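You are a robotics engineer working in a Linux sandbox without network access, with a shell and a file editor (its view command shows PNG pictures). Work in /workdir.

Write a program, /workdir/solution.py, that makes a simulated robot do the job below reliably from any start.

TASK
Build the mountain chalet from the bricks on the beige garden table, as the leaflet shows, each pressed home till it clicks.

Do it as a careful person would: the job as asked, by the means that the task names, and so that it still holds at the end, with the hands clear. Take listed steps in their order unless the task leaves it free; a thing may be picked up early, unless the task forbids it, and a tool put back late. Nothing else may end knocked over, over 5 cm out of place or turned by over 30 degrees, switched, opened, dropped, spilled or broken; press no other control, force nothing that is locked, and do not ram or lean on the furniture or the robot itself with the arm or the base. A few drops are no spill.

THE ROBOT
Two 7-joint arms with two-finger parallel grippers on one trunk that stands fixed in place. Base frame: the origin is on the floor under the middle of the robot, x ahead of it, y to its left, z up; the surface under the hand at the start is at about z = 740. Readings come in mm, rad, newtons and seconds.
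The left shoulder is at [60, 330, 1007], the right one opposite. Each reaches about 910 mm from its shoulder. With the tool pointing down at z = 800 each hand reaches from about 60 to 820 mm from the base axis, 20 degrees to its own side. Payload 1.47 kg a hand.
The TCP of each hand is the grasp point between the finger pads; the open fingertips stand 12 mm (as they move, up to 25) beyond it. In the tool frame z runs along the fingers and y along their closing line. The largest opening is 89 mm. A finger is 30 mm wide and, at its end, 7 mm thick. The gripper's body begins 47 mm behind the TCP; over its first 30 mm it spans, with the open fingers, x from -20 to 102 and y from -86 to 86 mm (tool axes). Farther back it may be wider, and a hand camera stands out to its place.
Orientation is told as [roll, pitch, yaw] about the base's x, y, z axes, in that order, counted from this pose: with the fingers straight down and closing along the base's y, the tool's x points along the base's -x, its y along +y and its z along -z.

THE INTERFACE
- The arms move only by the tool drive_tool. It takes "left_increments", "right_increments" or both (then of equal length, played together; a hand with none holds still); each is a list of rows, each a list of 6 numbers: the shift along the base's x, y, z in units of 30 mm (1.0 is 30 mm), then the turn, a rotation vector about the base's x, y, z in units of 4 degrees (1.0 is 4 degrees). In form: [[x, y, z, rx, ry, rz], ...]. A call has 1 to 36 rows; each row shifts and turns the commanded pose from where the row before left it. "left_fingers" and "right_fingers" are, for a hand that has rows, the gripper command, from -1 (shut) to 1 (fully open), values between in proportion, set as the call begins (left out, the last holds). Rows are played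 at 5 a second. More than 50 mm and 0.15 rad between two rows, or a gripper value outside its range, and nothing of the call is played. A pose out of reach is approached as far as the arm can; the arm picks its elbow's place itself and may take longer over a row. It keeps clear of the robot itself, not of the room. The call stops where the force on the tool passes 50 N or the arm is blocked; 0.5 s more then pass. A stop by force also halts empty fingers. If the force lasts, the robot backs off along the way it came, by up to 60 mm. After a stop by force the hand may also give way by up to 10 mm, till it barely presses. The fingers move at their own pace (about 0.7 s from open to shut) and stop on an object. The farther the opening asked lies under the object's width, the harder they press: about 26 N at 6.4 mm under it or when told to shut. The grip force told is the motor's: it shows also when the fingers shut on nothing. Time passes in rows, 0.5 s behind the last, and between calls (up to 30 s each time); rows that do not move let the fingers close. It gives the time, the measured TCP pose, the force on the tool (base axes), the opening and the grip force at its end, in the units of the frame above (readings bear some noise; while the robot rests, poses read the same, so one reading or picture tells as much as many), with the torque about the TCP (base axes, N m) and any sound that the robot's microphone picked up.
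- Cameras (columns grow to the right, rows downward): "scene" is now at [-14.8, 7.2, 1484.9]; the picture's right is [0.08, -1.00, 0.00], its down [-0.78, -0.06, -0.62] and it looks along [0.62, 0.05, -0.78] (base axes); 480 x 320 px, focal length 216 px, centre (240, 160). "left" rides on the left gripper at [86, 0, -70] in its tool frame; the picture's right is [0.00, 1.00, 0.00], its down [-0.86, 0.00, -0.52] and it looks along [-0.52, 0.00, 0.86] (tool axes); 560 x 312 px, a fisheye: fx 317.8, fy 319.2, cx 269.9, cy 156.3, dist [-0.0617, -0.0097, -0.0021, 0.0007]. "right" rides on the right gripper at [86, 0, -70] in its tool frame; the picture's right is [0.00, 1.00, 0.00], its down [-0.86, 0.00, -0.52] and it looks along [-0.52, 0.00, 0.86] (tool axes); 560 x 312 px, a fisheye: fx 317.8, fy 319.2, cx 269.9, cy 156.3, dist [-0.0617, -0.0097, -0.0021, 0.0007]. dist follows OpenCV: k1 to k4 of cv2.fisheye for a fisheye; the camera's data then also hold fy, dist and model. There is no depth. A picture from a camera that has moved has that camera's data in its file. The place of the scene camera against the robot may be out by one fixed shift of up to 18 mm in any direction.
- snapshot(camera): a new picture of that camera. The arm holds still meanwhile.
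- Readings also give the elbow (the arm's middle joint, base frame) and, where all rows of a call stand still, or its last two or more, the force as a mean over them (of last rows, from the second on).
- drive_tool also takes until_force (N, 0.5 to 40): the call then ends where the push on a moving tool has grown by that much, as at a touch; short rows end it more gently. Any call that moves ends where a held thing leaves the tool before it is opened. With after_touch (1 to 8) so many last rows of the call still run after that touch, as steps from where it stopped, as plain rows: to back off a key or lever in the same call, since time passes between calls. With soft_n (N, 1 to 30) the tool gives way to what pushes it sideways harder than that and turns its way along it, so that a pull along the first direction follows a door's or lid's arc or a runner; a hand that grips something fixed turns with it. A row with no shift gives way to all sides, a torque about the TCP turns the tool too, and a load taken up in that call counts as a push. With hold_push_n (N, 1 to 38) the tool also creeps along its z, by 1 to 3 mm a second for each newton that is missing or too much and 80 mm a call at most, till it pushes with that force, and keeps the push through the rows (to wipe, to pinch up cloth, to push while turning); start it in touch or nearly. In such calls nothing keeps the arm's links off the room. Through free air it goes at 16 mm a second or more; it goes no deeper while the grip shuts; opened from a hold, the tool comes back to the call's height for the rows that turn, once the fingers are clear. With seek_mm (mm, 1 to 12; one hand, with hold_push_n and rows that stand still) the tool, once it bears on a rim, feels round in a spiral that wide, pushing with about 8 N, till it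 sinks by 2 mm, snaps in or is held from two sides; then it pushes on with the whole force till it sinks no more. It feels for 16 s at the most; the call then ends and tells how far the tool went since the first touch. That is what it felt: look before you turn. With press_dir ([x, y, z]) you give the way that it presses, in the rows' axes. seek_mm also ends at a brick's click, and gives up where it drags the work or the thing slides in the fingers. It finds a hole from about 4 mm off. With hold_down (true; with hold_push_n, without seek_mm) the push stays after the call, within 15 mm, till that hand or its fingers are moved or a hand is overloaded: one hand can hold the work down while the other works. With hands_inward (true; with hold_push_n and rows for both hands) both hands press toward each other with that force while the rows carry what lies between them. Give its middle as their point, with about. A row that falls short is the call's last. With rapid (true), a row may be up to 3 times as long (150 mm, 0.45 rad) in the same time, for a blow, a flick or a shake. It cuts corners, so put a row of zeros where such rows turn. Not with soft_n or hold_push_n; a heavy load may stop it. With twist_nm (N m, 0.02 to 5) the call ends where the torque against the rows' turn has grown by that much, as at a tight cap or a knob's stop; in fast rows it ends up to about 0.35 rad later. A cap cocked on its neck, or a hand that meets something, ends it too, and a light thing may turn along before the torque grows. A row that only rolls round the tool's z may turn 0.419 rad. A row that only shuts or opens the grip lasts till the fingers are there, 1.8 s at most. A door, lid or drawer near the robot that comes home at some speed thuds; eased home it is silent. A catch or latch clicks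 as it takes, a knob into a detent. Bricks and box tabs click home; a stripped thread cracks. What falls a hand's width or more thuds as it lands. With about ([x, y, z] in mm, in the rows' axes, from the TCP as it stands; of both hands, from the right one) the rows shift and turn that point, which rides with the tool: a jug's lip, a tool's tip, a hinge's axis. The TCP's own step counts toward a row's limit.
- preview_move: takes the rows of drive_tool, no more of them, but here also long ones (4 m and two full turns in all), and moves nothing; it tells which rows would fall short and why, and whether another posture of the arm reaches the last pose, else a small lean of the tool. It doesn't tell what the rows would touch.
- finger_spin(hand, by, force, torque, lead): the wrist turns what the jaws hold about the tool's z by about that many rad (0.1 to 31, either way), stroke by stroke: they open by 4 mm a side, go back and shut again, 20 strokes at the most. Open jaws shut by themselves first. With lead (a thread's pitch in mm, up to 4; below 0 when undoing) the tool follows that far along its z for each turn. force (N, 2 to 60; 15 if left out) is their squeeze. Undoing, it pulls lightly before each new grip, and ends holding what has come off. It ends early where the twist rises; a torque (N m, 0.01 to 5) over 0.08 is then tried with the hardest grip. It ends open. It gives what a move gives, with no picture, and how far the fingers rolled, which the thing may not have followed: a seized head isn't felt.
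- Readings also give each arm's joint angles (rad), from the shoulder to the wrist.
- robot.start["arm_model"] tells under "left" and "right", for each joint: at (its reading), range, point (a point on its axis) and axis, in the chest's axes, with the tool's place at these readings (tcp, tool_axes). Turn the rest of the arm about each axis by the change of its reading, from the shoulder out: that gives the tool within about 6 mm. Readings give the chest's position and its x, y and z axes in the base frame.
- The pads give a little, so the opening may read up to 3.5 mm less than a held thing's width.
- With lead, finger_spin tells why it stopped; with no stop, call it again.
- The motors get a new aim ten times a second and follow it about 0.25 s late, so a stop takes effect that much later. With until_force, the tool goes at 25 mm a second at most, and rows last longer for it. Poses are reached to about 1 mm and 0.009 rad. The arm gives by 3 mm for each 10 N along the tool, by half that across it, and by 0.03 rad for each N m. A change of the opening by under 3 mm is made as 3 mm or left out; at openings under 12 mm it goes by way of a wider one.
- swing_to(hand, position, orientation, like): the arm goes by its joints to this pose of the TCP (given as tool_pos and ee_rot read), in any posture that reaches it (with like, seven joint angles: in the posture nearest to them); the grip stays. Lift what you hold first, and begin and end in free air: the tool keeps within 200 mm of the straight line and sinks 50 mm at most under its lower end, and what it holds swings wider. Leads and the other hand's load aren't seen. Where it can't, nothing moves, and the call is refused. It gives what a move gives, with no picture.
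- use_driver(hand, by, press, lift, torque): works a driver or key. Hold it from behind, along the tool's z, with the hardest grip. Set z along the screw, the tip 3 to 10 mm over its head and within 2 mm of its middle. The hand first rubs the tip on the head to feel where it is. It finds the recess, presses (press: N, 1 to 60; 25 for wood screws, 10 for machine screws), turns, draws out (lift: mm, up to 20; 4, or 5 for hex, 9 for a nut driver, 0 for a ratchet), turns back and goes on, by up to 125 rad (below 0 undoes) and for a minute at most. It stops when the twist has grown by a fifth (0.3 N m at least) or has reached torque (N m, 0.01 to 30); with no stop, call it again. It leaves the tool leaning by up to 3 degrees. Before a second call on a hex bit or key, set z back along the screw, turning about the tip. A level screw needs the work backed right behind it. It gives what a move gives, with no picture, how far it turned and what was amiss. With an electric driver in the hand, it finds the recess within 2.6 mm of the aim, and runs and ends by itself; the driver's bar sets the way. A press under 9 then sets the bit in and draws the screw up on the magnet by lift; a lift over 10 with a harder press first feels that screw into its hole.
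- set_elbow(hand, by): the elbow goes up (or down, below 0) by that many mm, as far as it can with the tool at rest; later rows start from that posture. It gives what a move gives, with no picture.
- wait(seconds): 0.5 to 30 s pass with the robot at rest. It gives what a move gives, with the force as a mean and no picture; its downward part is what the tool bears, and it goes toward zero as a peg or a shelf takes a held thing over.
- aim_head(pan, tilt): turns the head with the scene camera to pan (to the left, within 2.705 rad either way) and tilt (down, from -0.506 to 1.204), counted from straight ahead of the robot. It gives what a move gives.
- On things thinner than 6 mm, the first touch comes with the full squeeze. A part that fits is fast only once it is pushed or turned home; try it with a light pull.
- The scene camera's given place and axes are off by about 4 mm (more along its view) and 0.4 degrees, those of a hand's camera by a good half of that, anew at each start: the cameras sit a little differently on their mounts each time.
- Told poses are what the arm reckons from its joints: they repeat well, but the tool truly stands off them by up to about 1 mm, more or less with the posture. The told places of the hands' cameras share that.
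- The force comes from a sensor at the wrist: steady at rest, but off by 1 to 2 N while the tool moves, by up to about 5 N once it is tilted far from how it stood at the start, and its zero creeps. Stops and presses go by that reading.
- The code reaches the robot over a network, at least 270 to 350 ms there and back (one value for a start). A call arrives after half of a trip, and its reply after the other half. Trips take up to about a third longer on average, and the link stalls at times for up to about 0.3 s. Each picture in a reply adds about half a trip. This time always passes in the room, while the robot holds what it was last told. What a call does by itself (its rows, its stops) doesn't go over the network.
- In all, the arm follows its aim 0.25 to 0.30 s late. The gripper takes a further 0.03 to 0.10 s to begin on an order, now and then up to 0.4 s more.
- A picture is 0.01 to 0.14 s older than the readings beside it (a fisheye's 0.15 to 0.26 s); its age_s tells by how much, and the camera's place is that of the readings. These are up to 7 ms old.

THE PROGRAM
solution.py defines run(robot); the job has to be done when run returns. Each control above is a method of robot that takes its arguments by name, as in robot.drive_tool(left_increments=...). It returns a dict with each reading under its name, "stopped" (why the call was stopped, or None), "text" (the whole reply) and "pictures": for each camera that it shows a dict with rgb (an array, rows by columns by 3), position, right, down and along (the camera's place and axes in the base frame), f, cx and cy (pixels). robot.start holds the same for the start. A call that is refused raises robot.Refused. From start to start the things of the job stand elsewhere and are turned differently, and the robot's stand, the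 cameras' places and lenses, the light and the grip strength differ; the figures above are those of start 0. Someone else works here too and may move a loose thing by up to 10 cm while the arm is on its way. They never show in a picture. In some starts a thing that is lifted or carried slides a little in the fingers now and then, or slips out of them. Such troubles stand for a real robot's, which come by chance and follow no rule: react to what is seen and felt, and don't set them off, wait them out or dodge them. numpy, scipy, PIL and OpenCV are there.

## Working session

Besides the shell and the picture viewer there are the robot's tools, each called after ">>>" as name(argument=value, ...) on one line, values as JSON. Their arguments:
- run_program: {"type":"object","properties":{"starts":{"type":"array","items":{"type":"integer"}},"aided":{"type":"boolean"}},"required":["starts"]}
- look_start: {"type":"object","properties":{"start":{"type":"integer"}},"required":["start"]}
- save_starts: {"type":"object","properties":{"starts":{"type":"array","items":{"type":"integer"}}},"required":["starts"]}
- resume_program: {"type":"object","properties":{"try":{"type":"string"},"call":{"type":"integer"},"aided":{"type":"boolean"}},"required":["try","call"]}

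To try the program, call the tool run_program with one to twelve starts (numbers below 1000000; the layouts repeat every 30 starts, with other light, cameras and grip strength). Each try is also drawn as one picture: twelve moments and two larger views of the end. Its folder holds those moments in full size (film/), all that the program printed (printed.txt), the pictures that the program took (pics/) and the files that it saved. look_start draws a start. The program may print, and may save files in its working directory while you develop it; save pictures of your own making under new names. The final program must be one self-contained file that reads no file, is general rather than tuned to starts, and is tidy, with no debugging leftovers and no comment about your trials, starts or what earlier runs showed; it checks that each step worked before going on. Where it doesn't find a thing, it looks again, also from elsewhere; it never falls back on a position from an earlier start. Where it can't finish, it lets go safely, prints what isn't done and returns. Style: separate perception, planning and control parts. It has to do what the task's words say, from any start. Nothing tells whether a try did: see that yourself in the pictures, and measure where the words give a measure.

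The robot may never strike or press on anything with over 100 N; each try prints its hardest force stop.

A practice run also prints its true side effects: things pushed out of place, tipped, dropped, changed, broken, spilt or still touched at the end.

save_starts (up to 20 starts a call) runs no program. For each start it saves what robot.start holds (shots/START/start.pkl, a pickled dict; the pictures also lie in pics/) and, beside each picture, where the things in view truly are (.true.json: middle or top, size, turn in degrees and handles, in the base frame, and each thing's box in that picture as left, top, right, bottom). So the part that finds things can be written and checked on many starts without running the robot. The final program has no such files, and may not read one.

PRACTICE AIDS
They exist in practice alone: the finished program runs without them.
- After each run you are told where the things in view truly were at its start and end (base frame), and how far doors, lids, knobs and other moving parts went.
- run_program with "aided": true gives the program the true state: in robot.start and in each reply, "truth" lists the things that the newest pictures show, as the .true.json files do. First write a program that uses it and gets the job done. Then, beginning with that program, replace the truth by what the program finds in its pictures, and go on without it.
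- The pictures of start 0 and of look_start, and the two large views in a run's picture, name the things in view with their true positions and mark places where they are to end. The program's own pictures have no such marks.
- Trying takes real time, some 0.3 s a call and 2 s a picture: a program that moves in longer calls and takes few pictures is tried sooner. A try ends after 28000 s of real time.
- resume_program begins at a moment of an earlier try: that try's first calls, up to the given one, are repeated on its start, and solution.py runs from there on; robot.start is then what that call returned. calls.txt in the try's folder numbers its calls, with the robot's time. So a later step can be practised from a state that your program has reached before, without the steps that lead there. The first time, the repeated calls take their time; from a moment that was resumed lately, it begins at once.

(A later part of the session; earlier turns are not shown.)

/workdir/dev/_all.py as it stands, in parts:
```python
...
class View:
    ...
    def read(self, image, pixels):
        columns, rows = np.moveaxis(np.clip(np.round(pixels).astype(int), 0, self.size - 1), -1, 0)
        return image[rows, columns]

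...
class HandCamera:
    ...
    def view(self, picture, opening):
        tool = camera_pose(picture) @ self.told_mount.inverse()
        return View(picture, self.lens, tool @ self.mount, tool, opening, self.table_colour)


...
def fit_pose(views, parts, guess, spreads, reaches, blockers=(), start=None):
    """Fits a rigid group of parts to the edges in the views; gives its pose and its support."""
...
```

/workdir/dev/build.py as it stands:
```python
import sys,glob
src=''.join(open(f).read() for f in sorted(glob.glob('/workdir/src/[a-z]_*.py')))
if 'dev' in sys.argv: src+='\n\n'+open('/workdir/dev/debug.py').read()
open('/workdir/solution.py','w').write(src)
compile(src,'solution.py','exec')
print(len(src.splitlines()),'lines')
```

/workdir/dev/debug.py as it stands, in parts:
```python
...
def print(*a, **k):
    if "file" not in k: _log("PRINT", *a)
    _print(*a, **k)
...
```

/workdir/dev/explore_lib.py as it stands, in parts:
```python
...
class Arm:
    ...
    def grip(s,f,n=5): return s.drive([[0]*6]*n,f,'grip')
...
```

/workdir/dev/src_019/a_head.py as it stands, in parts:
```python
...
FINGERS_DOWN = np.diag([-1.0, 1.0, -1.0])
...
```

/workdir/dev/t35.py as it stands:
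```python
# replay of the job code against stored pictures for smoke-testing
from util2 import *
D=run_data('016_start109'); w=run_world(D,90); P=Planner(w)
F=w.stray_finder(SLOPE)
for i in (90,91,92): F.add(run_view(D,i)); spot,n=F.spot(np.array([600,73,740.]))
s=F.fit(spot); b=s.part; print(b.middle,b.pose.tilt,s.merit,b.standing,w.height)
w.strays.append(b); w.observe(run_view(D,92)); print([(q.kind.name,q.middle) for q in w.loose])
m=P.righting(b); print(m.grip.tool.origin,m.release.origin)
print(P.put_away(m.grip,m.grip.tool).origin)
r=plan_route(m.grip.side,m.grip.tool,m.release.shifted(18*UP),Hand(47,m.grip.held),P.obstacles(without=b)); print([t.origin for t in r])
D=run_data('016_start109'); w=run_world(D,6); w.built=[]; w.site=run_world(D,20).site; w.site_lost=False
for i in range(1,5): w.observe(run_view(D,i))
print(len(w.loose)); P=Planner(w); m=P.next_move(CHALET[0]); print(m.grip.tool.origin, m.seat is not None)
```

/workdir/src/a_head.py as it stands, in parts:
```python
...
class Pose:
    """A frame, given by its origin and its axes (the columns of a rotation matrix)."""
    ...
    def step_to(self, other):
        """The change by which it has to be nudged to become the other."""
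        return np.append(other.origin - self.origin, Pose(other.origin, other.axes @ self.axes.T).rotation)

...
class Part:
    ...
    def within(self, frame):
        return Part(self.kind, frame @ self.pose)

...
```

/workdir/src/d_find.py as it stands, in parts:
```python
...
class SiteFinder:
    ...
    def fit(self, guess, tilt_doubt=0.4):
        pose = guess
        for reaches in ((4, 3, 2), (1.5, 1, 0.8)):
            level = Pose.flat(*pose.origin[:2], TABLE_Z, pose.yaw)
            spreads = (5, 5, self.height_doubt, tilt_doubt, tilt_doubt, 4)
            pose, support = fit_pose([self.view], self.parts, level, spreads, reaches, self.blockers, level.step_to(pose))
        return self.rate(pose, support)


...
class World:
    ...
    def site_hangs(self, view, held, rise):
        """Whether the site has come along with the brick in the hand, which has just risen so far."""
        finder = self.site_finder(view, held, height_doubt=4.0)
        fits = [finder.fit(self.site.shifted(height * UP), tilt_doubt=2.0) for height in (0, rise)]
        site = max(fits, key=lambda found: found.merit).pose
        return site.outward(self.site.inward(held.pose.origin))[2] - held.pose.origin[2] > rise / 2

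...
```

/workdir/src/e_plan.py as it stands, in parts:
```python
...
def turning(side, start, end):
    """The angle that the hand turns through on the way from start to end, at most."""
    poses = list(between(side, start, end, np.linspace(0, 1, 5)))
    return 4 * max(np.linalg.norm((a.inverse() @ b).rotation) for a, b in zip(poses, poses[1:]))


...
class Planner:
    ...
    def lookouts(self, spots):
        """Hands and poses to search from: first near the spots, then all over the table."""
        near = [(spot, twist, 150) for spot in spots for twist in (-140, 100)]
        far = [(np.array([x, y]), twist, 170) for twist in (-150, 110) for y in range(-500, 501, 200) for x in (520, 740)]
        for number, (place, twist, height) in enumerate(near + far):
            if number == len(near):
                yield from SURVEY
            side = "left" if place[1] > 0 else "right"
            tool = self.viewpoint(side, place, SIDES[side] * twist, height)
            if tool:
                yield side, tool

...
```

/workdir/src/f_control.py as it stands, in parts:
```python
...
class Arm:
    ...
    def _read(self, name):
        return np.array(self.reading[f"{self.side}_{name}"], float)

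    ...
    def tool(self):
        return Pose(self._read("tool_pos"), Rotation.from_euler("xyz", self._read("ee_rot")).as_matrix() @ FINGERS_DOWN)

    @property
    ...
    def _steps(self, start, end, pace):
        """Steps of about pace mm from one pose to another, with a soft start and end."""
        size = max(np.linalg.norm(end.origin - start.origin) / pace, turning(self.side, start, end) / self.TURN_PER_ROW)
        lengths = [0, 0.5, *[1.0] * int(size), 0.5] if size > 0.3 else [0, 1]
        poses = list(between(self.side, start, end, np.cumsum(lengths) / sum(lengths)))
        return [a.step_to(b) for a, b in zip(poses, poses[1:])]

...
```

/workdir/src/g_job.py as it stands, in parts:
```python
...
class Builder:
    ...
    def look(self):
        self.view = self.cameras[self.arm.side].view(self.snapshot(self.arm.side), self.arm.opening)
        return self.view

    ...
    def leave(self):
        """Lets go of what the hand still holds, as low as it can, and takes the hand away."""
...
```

```bash
cd /workdir && cat src/g_job.py; cat dev/debug.py
```

```text
# ---------------------------------------------------------------------------------------------
# The job
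# ---------------------------------------------------------------------------------------------


class Impossible(Exception):
    """The job cannot be finished."""


class Builder:
    """Builds the chalet seat by seat, and looks again before and after each step."""
    STEPS_PER_SEAT = 30
    LOOK_DISTANCE = 80.0
    LAST_LOOK_HEIGHT = 7.0
    SEATED = 1.5
    SEEMS_FARTHER = 0.4
    TAPS = ((0, 0), (-0.7, 0), (0.7, 0), (0, -0.7), (0, 0.7), (-1.4, 0), (1.4, 0))

    def __init__(self, robot):
        self.robot = robot
        self.arms = {side: Arm(robot, side) for side in SIDES}
        self.cameras = {side: HandCamera(robot.start["pictures"][side], arm.tool) for side, arm in self.arms.items()}
        self.arm = None
        self.grip = None
        self.view = None
        self.world = None
        self.planner = None
        self.wanted = None

    # Looking

    def snapshot(self, camera):
        return self.robot.snapshot(camera=camera)["pictures"][camera]

    def look(self):
        self.view = self.cameras[self.arm.side].view(self.snapshot(self.arm.side), self.arm.opening)
        return self.view

    def survey(self):
        """Looks over the whole table, and learns how the hands' cameras sit from the plate."""
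        for arm in self.arms.values():
            arm.swing_to(PARKED[arm.side], PARKED_POSTURE)
        scene = self.snapshot("scene")
        pictures = []
        for side, tool in SURVEY:
            self.use(side).follow([tool], FULL_OPENING)
            pictures.append((self.cameras[side], self.snapshot(side)))
        views = [camera.view(picture, FULL_OPENING) for camera, picture in pictures]
        for (camera, _), view in zip(pictures[::-1], views[::-1]):
            camera.table_colour = view.table_colour
        self.world = World(Table([View(scene, Lens(scene), camera_pose(scene)), *views]))
        self.planner = Planner(self.world)
        for view in views:
            self.world.observe(view)
        for side in reversed(SIDES):
            self.calibrate(side)
        site, self.world.sightings = self.world.site, []
        for camera, picture in pictures:
            self.world.observe(camera.view(picture, FULL_OPENING))
        self.world.place_site(site)

    def calibrate(self, side):
        camera, tools, sights = self.cameras[side], [], []
        for twist in (-135, -70, 70, 135, 100, 0, -100):
            if self.world.site_lost:
                self.search(PLATE, lambda: not self.world.site_lost)
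            former = self.world.site
            tool = self.planner.viewpoint(side, former.origin, SIDES[side] * twist, 95)
            if not (tool and self.try_travel(side, tool, FULL_OPENING)):
                continue
            pose = self.world.locate_site(self.look(), height_doubt=4.0)
            if not self.world.site.near(former, 14, 3):
                tools, sights = [], []
            if pose:
                tools.append(self.view.tool)
                sights.append(self.view.camera.inverse() @ pose)
            else:
                self.world.observe(self.view)
            if len(sights) == 4:
                break
        if sights:
            camera.mount = calibrate_mount(tools, sights, camera.mount, self.world.site)
            self.world.place_site(tools[-1] @ camera.mount @ sights[-1])

    def search(self, kind, found):
        """Looks from one place after another till a thing of this kind is found."""
        spot = self.wanted.middle if self.wanted else self.arm.tool.origin
        for side, tool in self.planner.lookouts([spot, *(brick.middle for brick in self.world.look_alikes(kind))]):
            if self.try_travel(side, tool, FULL_OPENING):
                self.world.observe(self.look())
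                if found():
                    return
        raise Impossible(f"a {kind.name} is nowhere to be seen or reached")

    def examine(self, kind, spot):
        """Looks from several sides for a brick that may lie anyhow near a spot; None if there is none."""
        finder = self.world.stray_finder(kind)
        sign = np.copysign(1, twist_of(self.arm.side, self.arm.tool))
        for twist in (120, 0, -120, -60, 60):
            by_site = flat_distance(spot, self.world.site.origin) < 170
            finder.add(self.look_at(spot, max(110, by_site * (self.world.height + 75)), sign * twist))
            spot, views = finder.spot(spot)
            if views > 2.3:
                break
        sighting = views > 1.3 and finder.fit(spot)
        return sighting.part if sighting and sighting.merit > 1.2 else None

    def notice_stray(self, kind):
        """Whether the last view shows a brick of this kind that does not stand on the table."""
        finder = self.world.stray_finder(kind)
        finder.add(self.view or self.look())
        spot, views = finder.spot(self.arm.tool.origin)
        brick = views and self.examine(kind, spot)
        if brick:
            self.world.strays.append(brick)
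        return bool(brick)

    # Moving

    def head_for(self, goal, opening=None):
        """Takes the hand to the goal on a free way; gives what went wrong, if anything did."""
        arm, self.view = self.arm, None
        hand = Hand(max(arm.opening, opening or 0), self.grip and self.grip.held)
        route = self.planner and plan_route(arm.side, arm.tool, goal, hand, self.planner.obstacles())
        return arm.follow(route, opening) if route else "there is no free way"

    def park(self):
        goal = PARKED[self.arm.side]
        if self.head_for(goal):
            self.arm.shift(np.clip(goal.origin - self.arm.tool.origin, 0, 200) * UP)
        self.arm.swing_to(goal, PARKED_POSTURE)

    def use(self, side):
        """Gives the arm of this side, with the other one out of its way."""
        if self.arm and self.arm.side != side:
            self.park()
        self.arm = self.arms[side]
        return self.arm

    def travel(self, side, goal, opening=None):
        self.use(side)
        fault = self.head_for(goal, opening)
        if self.arm.flipped:
            self.park()
            fault = self.head_for(goal, opening)
        self.check_grip()
        if fault:
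            self.planner.failures.append((side, goal))
            raise Trouble(fault)

    def try_travel(self, side, goal, opening):
        try:
            self.travel(side, goal, opening)
        except Trouble as trouble:
            print(trouble)
            return False
        return True

    def withdraw(self, distance=HOVER_HEIGHT):
        self.view = None
        self.arm.shift(within_reach(self.arm.side, backed(self.arm.tool, distance)).origin - self.arm.tool.origin)

    def look_at(self, spot, height, twist=None):
        """Looks at a spot from above, with the hand in use if it can get there."""
        if twist is None:
            twist = np.clip(twist_of(self.arm.side, self.arm.tool), -140, 140)
        tool = self.planner.viewpoint(self.arm.side, spot, twist, height)
        if tool:
            self.try_travel(self.arm.side, tool, FULL_OPENING)
        return self.look()

    # Handling bricks

    def check_grip(self):
        if self.grip and self.arm.opening < self.grip.width - 5:
            self.world.strays.append(self.grip.held.within(self.arm.tool).on_table())
            self.grip = None
            raise Trouble("the brick has slipped out of the fingers")

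    def pick(self, move):
        grip = move.grip
        self.travel(grip.side, within_reach(grip.side, backed(grip.tool, 32)), grip.opening)
        self.world.forget(move.brick)
        if self.arm.touch(grip.tool, 6.0) < 4:
            self.arm.set_fingers(0.0)
            if abs(self.arm.opening - grip.width) < 3 + 0.6 * abs(grip.slop):
                self.grip = grip
                return
        self.world.strays.append(move.brick)
        raise Trouble("the fingers did not get round the brick")

    def let_go(self, opening, distance=HOVER_HEIGHT):
        self.grip = None
        self.arm.set_fingers(opening)
        self.withdraw(distance)

    def set_down(self, release, sure=True):
        """Lays the brick in the hand on the table; unless it is sure to stand, it counts as a stray."""
        grip = self.grip
        self.travel(grip.side, within_reach(grip.side, release.shifted(18 * UP)))
        self.arm.touch(release.shifted(-3 * UP), 3.5)
        self.check_grip()
        self.wanted = grip.held.within(release)
        self.let_go(grip.opening, HOVER_HEIGHT if sure else 60)
        if sure:
            self.world.expect(self.wanted)
        else:
            self.world.strays.append(self.wanted)

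    def put_away(self):
        self.check_grip()
        release = self.planner.put_away(self.grip, self.arm.tool)
        if not release:
            raise Impossible("there is no room to lay down the brick in the hand")
        self.set_down(release, sure=False)

    def recover(self, seat):
        """Finds the last stray brick and, unless it stands on the table, takes a step toward that."""
        world, expected = self.world, self.world.strays[-1]
        brick = self.wanted = self.examine(expected.kind, expected.middle)
        world.forget(expected)
        if not brick:
            return world.observe(self.view)
        world.make_room(brick)
        if brick.standing:
            return world.expect(brick.on_table(), self.view)
        if world.lies_on(brick, seat, 2.5, 3):
            return self.confirm(seat, clicked=False)
        world.strays.append(brick)
        world.observe(self.view)
        move = self.planner.righting(brick)
        if not move:
            raise Impossible(f"a fallen {brick.kind.name} cannot be taken up")
        self.pick(move)
        if not (move.brick is brick and brick.pose.tilt < 15 and self.has_caught()):
            return self.set_down(move.release, sure=move.brick is not brick)
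        self.let_go(move.grip.opening)
        if not world.lies_on(brick, seat, 7, 15):
            raise Impossible(f"a fallen {brick.kind.name} has caught on the wrong studs")
        return self.confirm(seat, self.press_from_above(seat))

    def measure(self, seat):
        """Looks at the brick in the hand and at the site; gives the tool's pose with the brick home.

        Its rounded edges make a brick look a little smaller, and so farther, than it is.
        """
        view = self.look()
        kind = self.grip.held.kind
        pose, support = fit_held(view, kind, self.grip.held.pose, self.world.structure)
        if support < HELD_SUPPORT:
            raise Trouble("the brick in the hand cannot be made out")
        self.grip = replace(self.grip, held=Part(kind, pose))
        if not self.grip.square:
            raise Trouble("the brick has slid in the fingers")
        site = self.world.locate_site(view, self.grip.held.within(view.tool))
        if not site:
            self.world.site_lost = True
            raise Trouble("the plate is not where it was")
        held = pose.shifted(self.SEEMS_FARTHER * unit(view.tool.inward(view.camera.origin) - pose.origin))
        home = self.world.site.shifted((site.origin[2] - TABLE_Z) * UP) @ seat.pose @ held.inverse()
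        return self.arm.tool.nudged(view.tool.step_to(home))

    def align(self, seat, home):
        """Brings the brick to just above the studs of its seat, coming in clear of its neighbour."""
        side = self.arm.side
        for _ in range(5):
            aside = 3.5 * np.sign(seat.pose.origin[0]) * self.world.site.axes[:, 0]
            self.travel(side, home.shifted(aside + HOVER_HEIGHT * UP))
            former, home = home, self.measure(seat)
            if not self.planner.can_go(side, home):
                break
            if home.near(former, 15, 10):
                above = home.shifted(self.LAST_LOOK_HEIGHT * UP)
                way_in = [home.shifted(aside + (HOVER_HEIGHT - 3) * UP), above.shifted(aside), above]
                if self.arm.follow(way_in, pace=Arm.SLOW):
                    break
                self.check_grip()
                former, home = home, self.measure(seat)
                if home.near(former, 5, 4):
                    return home
        raise Trouble("the brick cannot be brought over its seat")

    def press_on(self, seat, home):
        """Presses the brick in the hand onto its seat; tells whether it has clicked.

        Studs that have found their holes give a little under a light push, and go home under a
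        firm one. Else it gives up early, before the brick slides in the fingers.
        """
        studs = studs_under(seat)
        self.arm.settle(home.shifted((STUD_HEIGHT + 1.2) * UP))
        return self.arm.press(home.origin - 2 * UP, [(1.3 * studs, 0.22), (3.0 * studs, 2.0), (4.0 * studs, np.inf)])

    def has_caught(self):
        """Lifts the brick a little to see whether the plate comes along; if so, sets both down again."""
        start = self.arm.tool
        self.arm.shift(6 * UP)
        view = self.look()
        if not self.world.site_hangs(view, self.grip.held.within(view.tool), self.arm.tool.origin[2] - start.origin[2]):
            return False
        self.arm.touch(start.shifted(-2 * UP), 3.0)
        return True

    def press_from_above(self, seat):
        """Presses with shut fingers on the studs of a brick that has caught but is not home."""
        home = self.planner.press_hold(seat, heading_of(self.arm.tool))
        self.travel(self.arm.side, home.shifted(12 * UP), 0.0)
        self.arm.settle(home.shifted(5.5 * UP))
        clicked = self.arm.press(home.origin - 3 * UP, [(36, np.inf)])
        self.withdraw(15)
        return clicked

    def confirm(self, seat, clicked):
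        """Looks whether the brick that was let go is home on its seat, and presses it till it is."""
        standoff = self.world.standoff(self.look(), seat)
        for presses in range(3):
            if standoff is None or presses:
                view = self.look_at(seat.within(self.world.site).middle, seat.middle[2] + 65 + 15 * presses)
                standoff = self.world.standoff(view, seat)
            home = clicked if standoff is None else standoff < self.SEATED and (clicked or presses == 2)
            if home:
                return self.world.built.append(seat)
            if standoff is not None and presses < 2:
                clicked |= self.press_from_above(seat)
        self.world.strays.append(seat.within(self.world.site))
        raise Trouble("the brick is not home on its seat")

    def fill(self, seat, home):
        home = self.align(seat, home)
        for offset in self.TAPS:
            clicked = self.press_on(seat, home.shifted(home.axes[:, :2] @ offset))
            if clicked or self.has_caught():
                self.let_go(self.grip.width + RELEASE_ROOM)
                return self.confirm(seat, clicked and self.arm.heard_click)
            self.check_grip()
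            home = self.measure(seat)
        raise Trouble("the brick does not catch on the studs")

    def inspect(self, brick, side, tool):
        """Has a close look at a brick. If it has just had that look, the brick needs examining."""
        if self.view and self.arm.side == side and self.arm.tool.near(tool, 8, 5):
            self.world.forget(brick)
            self.world.strays.append(brick)
        else:
            self.travel(side, tool, FULL_OPENING)
            self.world.observe(self.look())

    def carry_out(self, move):
        """Does the move if its brick has just been seen from near by; else it has that look first."""
        sighting, side = self.world.sighting_of(move.brick), move.grip.side
        self.wanted = move.brick
        if not (sighting.view and sighting.view is self.view and self.arm.side == side and sighting.clear):
            return self.inspect(move.brick, side, within_reach(side, backed(move.grip.tool, self.LOOK_DISTANCE)))
        self.pick(move)
        if move.seat:
            self.fill(move.seat, move.release)
            self.wanted = None
        else:
            self.set_down(move.release)

    def draw_site_nearer(self, target):
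        site = self.world.site
        for brick in self.planner.in_the_way(target):
            move = self.planner.clear_away(brick, np.linspace(site.origin, target.origin, 4))
            if move:
                return self.carry_out(move)
        shift = target.origin - site.origin
        shift = 1.25 * shift * min(1, 50 / np.linalg.norm(shift))
        hold = self.planner.drag_hold(shift)
        if not hold:
            raise Impossible("the base plate is out of reach")
        side, tool = hold
        self.travel(side, backed(tool, 20), 0.0)
        if self.arm.touch(backed(tool, -3), 2.5) < 7:
            self.arm.drag(shift, 5.0)
        self.withdraw(15)
        self.world.site_lost = not self.world.locate_site(self.look_at(target.origin, 120))
        self.world.observe(self.view)

    def advance(self):
        """Takes the next step toward filling the next seat."""
        world, planner = self.world, self.planner
        seats = CHALET[len(world.built):]
        if self.grip:
            return self.put_away()
        if world.site_lost:
            return self.search(PLATE, lambda: not world.site_lost)
        if world.strays:
            return self.recover(seats[0])
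        if not (planner.workable(seats, spare=4) or world.built and planner.workable(seats[:1])):
            target = planner.better_site(seats)
            if target:
                return self.draw_site_nearer(target)
        move = planner.next_move(seats[0], self.wanted)
        if move:
            return self.carry_out(move)
        kind = seats[0].kind
        if not self.notice_stray(kind):
            self.search(kind, lambda: planner.next_move(seats[0]) or self.notice_stray(kind))

    def back_off(self):
        """Gets the hand clear of whatever it has met; the next steps empty it and look for the brick."""
        if not self.grip:
            self.arm.set_fingers(min(self.arm.opening + RELEASE_ROOM, FULL_OPENING))
        self.withdraw()

    def build(self):
        self.survey()
        for seat in CHALET:
            for _ in range(self.STEPS_PER_SEAT):
                try:
                    self.advance()
                except Trouble as trouble:
                    print(f"{seat.kind.name}: {trouble}")
                    self.back_off()
                if seat in self.world.built:
                    break
            else:
                raise Impossible(f"the next {seat.kind.name} could not be set in")

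    def leave(self):
        """Lets go of what the hand still holds, as low as it can, and takes the hand away."""
        if self.grip:
            self.arm.touch(self.arm.tool.shifted((TABLE_Z - self.arm.tool.origin[2]) * UP), 3.5)
            self.let_go(self.grip.opening)
        if self.arm:
            self.park()


def run(robot):
    builder = Builder(robot)
    try:
        builder.build()
        print("The chalet is built.")
    except (Impossible, Trouble, robot.Refused) as reason:
        left = len(CHALET) - len(builder.world.built if builder.world else ())
        print(f"Not done: {left} bricks are not set in, since {reason}.")
    builder.leave()
# ---- dev only: logging wrappers ----
import time as _time, pickle as _pickle, traceback as _tb
np.set_printoptions(precision=2, suppress=True, linewidth=200)
_LOG = open("log.txt", "w"); _PICS = []; _B = [None]; _T0 = _time.time(); _STAT = {}
def _log(*a):
    print(*a, file=_LOG); _LOG.flush()
_print = print
def print(*a, **k):
    if "file" not in k: _log("PRINT", *a)
    _print(*a, **k)
def _ps(p): return "None" if p is None else f"{p.origin.round(1)} y{p.yaw:.1f}"
def _ts(side, p): return f"{side[0]} {p.origin.round(1)} h{heading_of(p):.0f} tw{twist_of(side,p):.0f} ln{180-p.tilt:.0f} st{stretch_of(side,p):.0f}"
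def _wrap(owner, name, after=None, before=None):
    f = owner[name] if isinstance(owner, dict) else getattr(owner, name)
    def g(*a, **k):
        if before: before(*a, **k)
        t = _time.process_time(); r = f(*a, **k); dt = _time.process_time() - t
        _STAT[name] = _STAT.get(name, 0) + dt
        if after: after(r, dt, *a, **k)
        return r
    if isinstance(owner, dict): owner[name] = g
    else: setattr(owner, name, g)
def _drv(r, dt, s, steps, opening=None, **k):
    R = s.reading; st = np.sum(steps, 0); _STAT["calls"] = _STAT.get("calls", 0) + 1
    extra = [l for l in R["text"].split("\n") if any(w in l for w in ("heard", "short", "stopped", "left the"))]
    _log(f"    t{R['t']:.0f} n{len(steps)} d{st[:3].round(1)} -> {_ts(s.side, s.tool)} F{np.array(R[s.side+'_ft_force'])} op{s.opening} q{np.degrees(R[s.side+'_joint angles'])[[2,4,5,6]].round().astype(int).tolist()}", k.get("until_force", ""), extra or "")
_wrap(Arm, "_drive", _drv)
_wrap(Arm, "swing_to", lambda r, dt, s, g, p: _log(f"    t{s.reading['t']:.0f} swing {_ts(s.side, s.tool)} q{np.degrees(s.reading[s.side+'_joint angles']).round()} real {_time.time()-_T0:.0f}", s.reading.get("stopped")))
_TR = [None, []]
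def _snapshot(s, camera):
    o = s.robot.snapshot(camera=camera); _TR[0] = o.get("truth"); return o["pictures"][camera]
Builder.snapshot = _snapshot
def _snap(r, dt, s, cam):
    arm = s.arms.get(cam)
    _PICS.append(dict({k: v for k, v in r.items()}, truth=_TR[0], hand=cam, opening=arm and arm.opening, mount=arm and (s.cameras[cam].mount.origin, s.cameras[cam].mount.axes), built=len(s.world.built) if s.world else 0,
                      site=s.world and s.world.site and (s.world.site.origin, s.world.site.yaw), held=s.grip and (s.grip.held.kind.name, s.grip.held.pose.origin, s.grip.held.pose.axes)))
    news = [t for t in _TR[0] or [] if not any(t["name"] == u["name"] and np.linalg.norm(np.subtract(t["centre"], u["centre"])) < 6 for u in _TR[1])]
    _TR[1] += news
    _log(f"  PIC {len(_PICS)-1} {cam}", *([f"TRUE {t['name'].replace('two-by-three ','')} {t['centre']} y{t['yaw']} tilt{t['tilt']};" for t in news] if len(_PICS) > 5 else []))
_wrap(Builder, "snapshot", _snap)
_wrap(SiteFinder, "track", lambda r, dt, s, g: _log(f"  track {_ps(r.pose)} tilt{r.pose.tilt:.2f} sup{r.support:.2f} agr{r.agreement:.2f} shown{r.shown:.2f} moved{g.step_to(r.pose)[[0,1,2,5]]} {dt:.1f}s"))
_wrap(SiteFinder, "search", lambda r, dt, s: _log(f"  search {_ps(r.pose)} sup{r.support:.2f} agr{r.agreement:.2f} shown{r.shown:.2f} {dt:.1f}s" if r else "  search none"))
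_wrap(globals(), "fit_held", lambda r, dt, v, k, e, b=(): _log(f"  held d{e.step_to(r[0])} sup{r[1]:.2f} {dt:.1f}s"))
_wrap(globals(), "calibrate_mount", lambda r, dt, t, s, m, site: _log(f"  calib n{len(t)} {m.step_to(r)}", np.array([site.step_to(a @ r @ b)[[0,1,2,5]] for a, b in zip(t, s)]).round(1).tolist()))
_wrap(globals(), "plan_route", lambda r, dt, side, a, b, *x: _log(f"  route {_ts(side,b)} n{r and len(r)} {dt:.1f}s"))
_wrap(World, "observe", lambda r, dt, s, v, *a: _log(f"  observe {dt:.1f}s n{len(s.sightings)} lost{s.site_lost} new:", [f"{q.part.kind.name.split()[0]}{q.part.pose.origin[:2].round().astype(int).tolist()} m{q.merit:.2f} d{q.doubt:.0f}" for q in s.sightings if q.view is v]))
def _mv(r, dt, s, seat, *a):
    if r: _log(f"MOVE {r.brick.kind.name} {_ps(r.brick.pose)} grip {_ts(r.grip.side, r.grip.tool)} op{r.grip.opening:.0f} slop{r.grip.slop} -> {'seat %d' % CHALET.index(r.seat) if r.seat else 'stage'} {_ts(r.grip.side, r.release)} {dt:.1f}s")
    else: _log(f"MOVE none for {seat.kind.name} {dt:.1f}s", [f"{q.kind.name}{q.pose.origin[:2].round()}" for q in s.world.loose])
_wrap(Planner, "next_move", _mv)
_wrap(Planner, "better_site", lambda r, dt, s, x: _log(f"BETTER {_ps(s.world.site)} -> {_ps(r)} {dt:.1f}s"))
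def _meas(r, dt, s, seat):
    e = r.step_to(s.arm.tool); ax = s.world.site.axes
    _log(f"  MEAS seat{CHALET.index(seat)} err uvz{(e[:3] @ ax)} rot{e[3:] @ ax}")
_wrap(Builder, "measure", _meas)
_ROWS = []
_wrap(Arm, "_drive", lambda r, dt, s, *a, **k: _ROWS.append((s.tool, s.lift)))
def _prs(r, dt, s, lo, gates):
    _log(f"  PRESS click={r} z-lowest {s.tool.origin-lo}"); _STAT["press%s" % r] = _STAT.get("press%s" % r, 0) + 1
_wrap(Arm, "press", _prs, before=lambda *a: _ROWS.clear())
def _tap(r, dt, s, seat, home=None):
    rows = _ROWS[:-1]; i = next((k for k, q in enumerate(rows) if q[1] > 1.5), 0)
    top = home is None
    home = home or s.planner.press_hold(seat, heading_of(s.arm.tool))
    if not rows: return
    e = home.step_to(rows[i][0]); after = ""
    if r and not top and _EXTRA:
        v = s.look(); pose, sup = fit_held(v, s.grip.held.kind, s.grip.held.pose, s.world.structure); held = Part(s.grip.held.kind, pose).within(v.tool)
        f = s.world.site_finder(v, held).fit(s.world.site); d = (f.pose @ seat.pose).step_to(held.pose)
        after = f"| bias {(d[:3] @ v.tool.axes).round(1)} slip {s.grip.held.pose.step_to(pose)[[0, 2]].round(1)} sup{sup:.2f}"
    _log(f"TAP s{CHALET.index(seat)} {s.arm.side[0]} {'top ' if top else ''}{'ok' if r else 'XX'} touch{(e[:3] @ home.axes)[:2].round(1)} rot{(e[3:] @ home.axes).round(1)}", " ".join(f"{t.origin[2]-home.origin[2]:.1f}@{f:.0f}" for t, f in rows[i:]), after)
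_EXTRA = False
_wrap(Builder, "press_on", _tap); _wrap(Builder, "press_from_above", _tap)
_wrap(World, "standoff", lambda r, dt, s, v, seat: _log(f"  STANDOFF s{CHALET.index(seat)} {r and round(r, 1)}"))
_wrap(World, "site_hangs", lambda r, dt, s, v, h, rise: _log(f"  HANGS {r} rise{rise:.1f}"))
for _n in ("pick", "set_down", "fill", "press_from_above", "back_off", "put_away", "draw_site_nearer", "search", "calibrate", "recover"):
    _wrap(Builder, _n, before=lambda *a, _n=_n, **k: (_log("==", _n), _STAT.__setitem__("n_" + _n, _STAT.get("n_" + _n, 0) + 1)))
def _bs(b): return "None" if not b else f"{b.kind.name} mid{b.middle.round(1)} tilt{b.pose.tilt:.0f} yaw{b.pose.yaw:.0f} xz{b.pose.axes[2,0]:.2f} yz{b.pose.axes[2,1]:.2f} low{b.hull[:,2].min()-TABLE_Z:.1f}"
_wrap(StrayFinder, "spot", lambda r, dt, s, near: _log(f"  spot {r[0]} votes{r[1]:.2f}"))
_wrap(StrayFinder, "fit", lambda r, dt, s, spot: _log(f"  strayfit {_bs(r.part)} m{r.merit:.2f} views{len(s.blobs)} {dt:.1f}s"))
def _exb(s, kind, spot): _EX.append(dict(kind=kind.name, spot=spot, first=len(_PICS), loose=[(b.kind.name, b.pose.origin, b.pose.axes) for b in s.world.loose]))
def _exa(r, dt, s, kind, spot):
    _EX[-1].update(last=len(_PICS), found=r and (r.pose.origin, r.pose.axes))
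    t = min((t for t in _TR[0] or [] if kind.colour in t["name"] and "brick" in t["name"]), key=lambda t: np.linalg.norm(t["centre"] - (r.middle if r else spot)), default=None)
    _log(f"EXAMINE {_bs(r)} site{r and s.world.site.inward(r.middle).round()} | true", t and f"{t['centre']} tilt{t['tilt']}")
_EX = []
_wrap(Builder, "examine", _exa, before=_exb)
_wrap(Planner, "righting", lambda r, dt, s, b: _log(f"RIGHT {dt:.1f}s", r and f"{'' if r.brick is b else 'OTHER '}grip {_ts(r.grip.side, r.grip.tool)} w{r.grip.width:.0f} cost{r.grip.cost:.1f} -> {_ts(r.grip.side, r.release)} tilt{r.grip.held.within(r.release).pose.tilt:.0f} low{r.grip.held.within(r.release).hull[:,2].min()-TABLE_Z:.0f}"))
_DROPS = 0.3
_RNG = [None]; _DUE = [None]; _drive0 = Arm._drive
def _picked(r, dt, s, move):
    if _RNG[0] is None: _RNG[0] = np.random.default_rng(int(abs(s.robot.start["left_tool_pos"][0]) * 10))
    _DUE[0] = (int(_RNG[0].integers(3, 22)), s.grip) if _RNG[0].random() < _DROPS and _STAT.get("drops", 0) < 8 else None
_wrap(Builder, "pick", _picked)
def _drive2(s, steps, opening=None, **k):
    if not _DUE[0]: return _drive0(s, steps, opening, **k)
    (n, grip), _DUE[0] = _DUE[0], None
    _drive0(s, steps[:n]); _log(f"DROP row{n}/{len(steps)} {grip.held.kind.name} at {s.tool.origin.round()}"); _STAT["drops"] = _STAT.get("drops", 0) + 1
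    _drive0(s, [*steps[n:], STILL, STILL], grip.width + 10)
    return _drive0(s, [STILL] * 3, 0.0)
Arm._drive = _drive2
_wrap(Builder, "head_for", lambda r, dt, s, *a: (r or s.arm.flipped) and _log("FAULT", r, "flipped" if s.arm.flipped else ""))
_wrap(Builder, "__init__", lambda r, dt, s, robot: _B.__setitem__(0, s))
_run = run
def run(robot):
    try: _run(robot)
    except Exception: print(_tb.format_exc()[-1500:])
    b = _B[0]
    _pickle.dump(dict(pics=_PICS, examined=_EX, start={k: v for k, v in robot.start.items()}, leaflet=b.world and (b.world.table.leaflet.pose.origin, b.world.table.leaflet.pose.yaw)), open("data.pkl", "wb"))
    print(f"built {len(b.world.built) if b.world else 0} pics {len(_PICS)} real {_time.time()-_T0:.0f}s cpu {_time.process_time():.0f}s", {k: v for k, v in _STAT.items() if isinstance(v, int)})
```

```bash
cd /workdir && awk 'length>118 {print FILENAME":"FNR": "length}' src/*.py; grep -h -o "heard[^']*'" runs/019_start12*/log.txt | sort | uniq -c | sort -rn | head; python -m pyflakes --version 2>&1 | head -1; ls runs | tail -15
```

```text
src/d_find.py:380: 122
src/e_plan.py:515: 122
src/f_control.py:31: 120
src/f_control.py:69: 120
src/g_job.py:300: 120
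     64 heard: click'
      1 heard: thud'
python3.13: No module named pyflakes
018_start122
018_start123
018_start124
019_start125
019_start126
019_start127
019_start128
019_start129
019_start130
019_start131
019_start132
019_start133
019_start134
019_start135
019_start136
```

```bash
cd /workdir && grep -h -o "heard[^']*'" runs/*/log.txt | sort | uniq -c | sort -rn | head; grep -h "pop" runs/*/log.txt | cut -c1-260 | head -5; grep -c "PRESS click=True" runs/019_start12*/log.txt
```

```text
    526 heard: click'
     32 heard: thud'
      4 heard: pop'
      3 heard: thud, thud'
      2 heard: thud, thud, thud'
      1 heard: pop, pop, pop, pop, pop, thud, thud'
      1 heard: pop, pop, pop, pop, pop, pop, pop, click, thud, thud'
      1 heard: pop, click'
      1 heard: click, pop'
      1 heard: click, click'
    t624 n3 d[0. 0. 0.] -> r [ 403.5 -121.3  768. ] h-30 tw118 ln0 st325 F[0.5 0.7 0.2] op62.2 q[39, 10, -7, -120]  ['heard: pop, pop, pop, pop, pop, thud, thud']
    t637 n3 d[ 4.7  2.5 14.1] -> r [637.   -2.4 816.7] h-109 tw42 ln4 st602 F[-0.5 -0.7  1.9] op47.5 q[35, 50, -8, -43]  ['heard: pop']
    t848 n3 d[ 4.2 -5.6 27.4] -> l [654.8  56.2 849.5] h71 tw-85 ln3 st584 F[ 1.6 -0.2  2.2] op48.0 q[15, 44, 16, -76]  ['heard: pop']
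    t1058 n2 d[-1.   0.5 -3.5] -> l [657.5  43.9 882.1] h-111 tw95 ln1 st595 F[-1.3  2.4 22.9] op31.6 q[33, 43, -12, 90]  ['heard: pop']
    t1064 n3 d[0. 0. 0.] -> l [659.   44.3 880.3] h-111 tw95 ln1 st598 F[-0.2  0.3 -0.1] op41.5 q[33, 44, -12, 90]  ['heard: pop, click']
runs/019_start125/log.txt:16
runs/019_start126/log.txt:16
runs/019_start127/log.txt:0
runs/019_start128/log.txt:16
runs/019_start129/log.txt:16
```

```bash
cd /workdir && cp -r src dev/src_019b && python - <<'E'
import re
def sub(f,a,b):
    s=open(f).read(); assert s.count(a)==1,(f,a,s.count(a)); open(f,'w').write(s.replace(a,b))
sub('src/d_find.py','''            pose, support = fit_pose([self.view], self.parts, level, spreads, reaches, self.blockers, level.step_to(pose))
''','''            start = level.step_to(pose)
            pose, support = fit_pose([self.view], self.parts, level, spreads, reaches, self.blockers, start)
''')
sub('src/e_plan.py','''        far = [(np.array([x, y]), twist, 170) for twist in (-150, 110) for y in range(-500, 501, 200) for x in (520, 740)]
''','''        far = [(np.array([x, y]), twist, 170)
               for twist, y, x in itertools.product((-150, 110), range(-500, 501, 200), (520, 740))]
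''')
sub('src/f_control.py','''        return Pose(self._read("tool_pos"), Rotation.from_euler("xyz", self._read("ee_rot")).as_matrix() @ FINGERS_DOWN)
''','''        axes = Rotation.from_euler("xyz", self._read("ee_rot")).as_matrix() @ FINGERS_DOWN
        return Pose(self._read("tool_pos"), axes)
''')
sub('src/f_control.py','''        size = max(np.linalg.norm(end.origin - start.origin) / pace, turning(self.side, start, end) / self.TURN_PER_ROW)
''','''        distance, angle = np.linalg.norm(end.origin - start.origin), turning(self.side, start, end)
        size = max(distance / pace, angle / self.TURN_PER_ROW)
''')
sub('src/g_job.py','''        view = self.look()
        if not self.world.site_hangs(view, self.grip.held.within(view.tool), self.arm.tool.origin[2] - start.origin[2]):
''','''        view, rise = self.look(), self.arm.tool.origin[2] - start.origin[2]
        if not self.world.site_hangs(view, self.grip.held.within(view.tool), rise):
''')
E
python - <<'E'
import ast,glob,re,collections
src=''.join(open(f).read() for f in sorted(glob.glob('/workdir/src/[a-z]_*.py')))
t=ast.parse(src)
defs=[]
for n in ast.walk(t):
    if isinstance(n,(ast.FunctionDef,ast.ClassDef)): defs.append(n.name)
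    if isinstance(n,ast.Name) and isinstance(n.ctx,ast.Store) and n.id.isupper(): defs.append(n.id)
    if isinstance(n,ast.Attribute) and isinstance(n.ctx,ast.Store): defs.append(n.attr)
uses=collections.Counter()
for n in ast.walk(t):
    if isinstance(n,ast.Name) and isinstance(n.ctx,ast.Load): uses[n.id]+=1
    if isinstance(n,ast.Attribute) and isinstance(n.ctx,ast.Load): uses[n.attr]+=1
print('unused',[d for d in set(defs) if not uses[d] and not d.startswith('__')])
# unused locals
for f in ast.walk(t):
    if isinstance(f,ast.FunctionDef):
        st={n.id for n in ast.walk(f) if isinstance(n,ast.Name) and isinstance(n.ctx,ast.Store)}|{a.arg for a in f.args.args}
        ld={n.id for n in ast.walk(f) if isinstance(n,ast.Name) and isinstance(n.ctx,ast.Load)}
        u=st-ld-{'_','self'}
        if u: print(f.name,u)
import builtins
glob_={n.name for n in t.body if isinstance(n,(ast.FunctionDef,ast.ClassDef))}|{n.id for b in t.body if isinstance(b,ast.Assign) for n in ast.walk(b) if isinstance(n,ast.Name) and isinstance(n.ctx,ast.Store)}|{(a.asname or a.name) for b in t.body if isinstance(b,(ast.Import,ast.ImportFrom)) for a in b.names}
def chk(f,outer):
    loc={n.id for n in ast.walk(f) if isinstance(n,ast.Name) and isinstance(n.ctx,ast.Store)}|{a.arg for n in ast.walk(f) if isinstance(n,ast.arguments) for a in n.args+([n.vararg] if n.vararg else [])+([n.kwarg] if n.kwarg else [])}|{n.name for n in ast.walk(f) if isinstance(n,(ast.FunctionDef,ast.ExceptHandler))}
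    for n in ast.walk(f):
        if isinstance(n,ast.Name) and isinstance(n.ctx,ast.Load) and n.id not in loc|outer and not hasattr(builtins,n.id): print('undefined',f.name,n.id)
for b in t.body:
    if isinstance(b,ast.FunctionDef): chk(b,glob_)
    if isinstance(b,ast.ClassDef):
        for m in b.body:
            if isinstance(m,ast.FunctionDef): chk(m,glob_|{'FAST'})
E
```

```text
unused ['run']
```

```bash
cd /workdir && grep -l "pop" runs/*/log.txt; grep -n "pop" runs/*/log.txt | cut -c1-60,150-260
```

```text
runs/013_start61/log.txt
runs/013_start66/log.txt
runs/013_start67/log.txt
runs/013_start68/log.txt
runs/019_start130/log.txt
runs/013_start61/log.txt:550:    t624 n3 d[0. 0. 0.] -> r [ ard: pop, pop, pop, pop, pop, thud, thud']
runs/013_start66/log.txt:560:    t637 n3 d[ 4.7  2.5 14.1] - ['heard: pop']
runs/013_start66/log.txt:753:    t848 n3 d[ 4.2 -5.6 27.4] -['heard: pop']
runs/013_start66/log.txt:950:    t1058 n2 d[-1.   0.5 -3.5]   ['heard: pop']
runs/013_start66/log.txt:955:    t1064 n3 d[0. 0. 0.] -> l [ard: pop, click']
runs/013_start67/log.txt:763:    t885 n3 d[0. 0. 0.] -> l [4ard: pop, pop, pop, pop, pop, pop, pop, click, thud, thud']
runs/013_start68/log.txt:657:    t728 n2 d[-0.7  1.2 -3.5] -10]  ['heard: pop']
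runs/019_start130/log.txt:685:    t756 n3 d[0. 0. 6.] -> l [heard: click, pop']
```

```bash
cd /workdir && sed -n 668,712p runs/019_start130/log.txt | cut -c1-210
```

```text
  PIC 76 left TRUE red sloped brick [609.0, 209.0, 803.0] y130.0 tilt0;
  held d[-0.43 -0.01  0.35  0.02 -0.01 -0.02] sup0.70 0.3s
  track [633.6 168.5 740. ] y-50.5 tilt0.04 sup0.89 agr0.88 shown0.52 moved[ 0.11  0.3  -0.01 -0.04] 0.3s
  MEAS seat8 err uvz[-0.05 -0.58  6.4 ] rot[-0.15  0.06  0.26]
    t742 n2 d[ 0.5  0.3 -1.1] -> l [608.4 211.  822. ] h-231 tw-39 ln0 st488 F[ 0.   0.  -0.2] op47.6 q[29, -19, 49, -26]  
    t743 n2 d[-0.4  0.1 -0.1] -> l [607.6 211.8 821.9] h-231 tw-39 ln1 st490 F[-0.3 -0.3 -0.2] op47.6 q[29, -19, 50, -26]  
    t744 n2 d[ 0.2 -0.5  0. ] -> l [607.9 210.7 822.1] h-230 tw-38 ln0 st490 F[-0.3 -0.1  0.2] op47.6 q[29, -19, 50, -26]  
    t745 n2 d[-0.   0.3 -0.1] -> l [607.8 211.8 821.9] h-231 tw-38 ln0 st488 F[-0.2 -0.3 -0.1] op47.6 q[29, -19, 49, -26]  
    t747 n2 d[ 0.1 -0.5 -1.6] -> l [607.8 210.9 820.6] h-231 tw-38 ln0 st488 F[-0.4  0.  -0.1] op47.6 q[29, -19, 49, -26]  
    t748 n2 d[ 0.1  0.2 -1.6] -> l [608.2 210.8 820. ] h-231 tw-38 ln0 st488 F[-0.5  0.1  1.9] op47.6 q[29, -19, 49, -26]  
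    t749 n2 d[-1.1  0.4 -3.5] -> l [608.2 210.8 819.2] h-231 tw-38 ln0 st487 F[-0.7 -0.4  6.6] op47.6 q[29, -19, 48, -26]  
    t750 n2 d[-1.1  0.4 -3.5] -> l [608.1 211.  816.7] h-231 tw-38 ln0 st486 F[ 0.5 -0.1  7.8] op47.6 q[28, -19, 48, -26]  
    t752 n2 d[-1.   0.3 -3.5] -> l [608.1 211.1 816.7] h-231 tw-38 ln1 st486 F[ 0.8 -0.3 11.8] op47.6 q[29, -19, 48, -26]  
    t753 n2 d[-1.   0.2 -3.5] -> l [608.1 211.1 816.5] h-231 tw-38 ln1 st485 F[-0.6  0.2 17.8] op47.6 q[29, -19, 47, -26]  
    t754 n3 d[ 4.4 -1.7 11.8] -> l [608.2 210.9 816.6] h-231 tw-38 ln0 st488 F[ 0.  -0.4  0.5] op47.6 q[28, -19, 49, -26]  
  PRESS click=False z-lowest [ 0.32 -0.23  2.  ]
TAP s8 l XX touch[ 0.5 -0. ] rot[0.  0.2 0. ] 3.4@2 2.6@7 0.1@8 0.1@12 -0.1@18 
    t756 n3 d[0. 0. 6.] -> l [608.8 210.8 822.2] h-231 tw-38 ln0 st490 F[-0.2 -0.2 -1.3] op47.6 q[28, -19, 50, -26]  ['heard: click, pop']
  PIC 77 left
  HANGS True rise5.6
    t758 n3 d[-0.6  0.1 -7.6] -> l [608.4 210.7 816.7] h-231 tw-38 ln0 st488 F[-0.8 -0.2  0.6] op47.6 q[28, -19, 49, -26] 3.0 ['heard: click', "stopped in row 3 (left hand): the force on the tool changed by as 
    t760 n3 d[0. 0. 0.] -> l [608.3 210.7 816.7] h-231 tw-38 ln0 st488 F[-0.4 -0.1  0.1] op57.6 q[28, -19, 49, -26]  
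    t762 n6 d[ 0.  0. 32.] -> l [608.1 210.9 848.5] h-231 tw-38 ln0 st493 F[-0.3 -0.2 -0.3] op57.6 q[30, -17, 52, -27]  
  PIC 78 left TRUE red sloped brick [609.0, 209.0, 797.0] y129.0 tilt0;
  track [634.2 167.2 740. ] y-50.8 tilt0.12 sup0.86 agr0.97 shown0.52 moved[ 0.58 -1.29  0.02 -0.25] 0.2s
  STANDOFF s8 0.3
== press_from_above
  route l [612.6 206.4 844.8] h-231 tw-38 ln0 st498 n3 0.0s
    t764 n3 d[ 4.5 -4.5 -3.7] -> l [612.5 206.1 845.1] h-231 tw-38 ln0 st496 F[-0.2  0.   0. ] op0.0 q[29, -17, 52, -26]  
    t766 n2 d[ 0.1  0.3 -6.8] -> l [612.3 206.9 837.5] h-231 tw-38 ln0 st496 F[ 0.  -0.1  0. ] op0.0 q[29, -18, 52, -26]  
    t767 n2 d[ 0.2 -0.4  0.6] -> l [612.4 205.8 838.3] h-231 tw-38 ln0 st497 F[-0.2 -0.1  0. ] op0.0 q[29, -18, 52, -27]  
    t768 n2 d[0.1 0.4 0. ] -> l [612.9 206.9 838.7] h-231 tw-38 ln0 st497 F[-0.1 -0.2  0. ] op0.0 q[29, -18, 52, -27]  
    t769 n2 d[-0.2 -0.4 -0.3] -> l [612.6 205.7 838.7] h-231 tw-38 ln0 st497 F[-0.3 -0.2 -0.1] op0.0 q[29, -18, 52, -26]  
    t770 n2 d[-0.   0.5 -1.6] -> l [612.9 206.9 836.4] h-231 tw-38 ln0 st497 F[-0.3 -0.3  0.2] op0.0 q[29, -18, 52, -26]  
    t772 n2 d[-0.2 -0.4 -1.6] -> l [613.  206.7 835.5] h-231 tw-38 ln0 st497 F[-0.3 -0.2  0. ] op0.0 q[29, -18, 52, -26]  
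    t773 n2 d[-0.3 -0.2 -1.6] -> l [612.1 205.8 833.5] h-231 tw-38 ln0 st496 F[-0.2 -0.3  0. ] op0.0 q[29, -18, 51, -26]  
    t774 n2 d[ 0.3  0.4 -1.6] -> l [613.1 206.5 832.8] h-231 tw-38 ln0 st496 F[-1.1 -0.1  2.1] op0.0 q[29, -18, 51, -26]  
    t776 n2 d[-1.2  0.1 -3.5] -> l [613.2 206.3 832.7] h-231 tw-38 ln0 st495 F[-1.1  0.7  6.4] op0.0 q[28, -18, 51, -26]  
    t777 n2 d[-1.3  0.2 -3.5] -> l [613.  206.3 832.6] h-231 tw-38 ln1 st493 F[-0.8  0.5 11.6] op0.0 q[28, -18, 50, -26]  
    t778 n2 d[-1.1  0.2 -3.5] -> l [612.9 206.3 832.6] h-231 tw-38 ln1 st492 F[-1.3  1.1 16. ] op0.0 q[28, -18, 50, -26]  
    t779 n2 d[-1.1  0.2 -3.5] -> l [612.8 206.3 832.5] h-231 tw-38 ln1 st491 F[-2.9  2.  22.2] op0.0 q[28, -18, 50, -26]  
    t780 n2 d[-1.   0.2 -3.5] -> l [612.8 206.4 832.5] h-231 tw-38 ln1 st490 F[-3.4  1.3 26.2] op0.0 q[28, -18, 49, -26]  
    t782 n2 d[-1.   0.2 -3.5] -> l [612.7 206.4 832.4] h-231 tw-38 ln1 st489 F[-4.1  2.1 30.5] op0.0 q[28, -18, 49, -26]  
    t783 n2 d[-0.9  0.2 -3.5] -> l [612.6 206.4 832.4] h-231 tw-38 ln2 st488 F[-6.1  3.2 36.8] op0.0 q[28, -18, 48, -26]  
    t784 n2 d[-0.9  0.2 -3.5] -> l [612.6 206.3 832.3] h-231 tw-38 ln2 st488 F[-9.2  4.2 42.2] op0.0 q[28, -18, 48, -26]  
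```

```bash
cd /workdir && python - <<'E'
def sub(f,a,b):
    s=open(f).read(); assert s.count(a)==1,(f,a,s.count(a)); open(f,'w').write(s.replace(a,b))
sub('src/g_job.py','''since {reason}.")
    builder.leave()
''','''since {reason}.")
    finally:
        builder.leave()
''')
E
python dev/build.py dev && cd dev && timeout 500 python t35.py 2>&1 | tail -12 | cut -c1-200; cd .. && rm -rf dev/src_020 && cp -r src dev/src_020 && cp solution.py dev/solution_020.py
```

```text
2353 lines
[609.59 127.1  747.84] 140.05021867989555 1.702487737568859 False 106.5
[('small grey brick', array([578.57,  26.88, 749.6 ]))]
[593.81 124.31 768.3 ] [595.32 132.68 775.09]
[539.61 103.32 775.09]
[array([593.81, 124.31, 816.95]), array([595.32, 132.68, 816.95]), array([595.32, 132.68, 793.09])]
16
[ 628.56 -212.7   770.73] True
```

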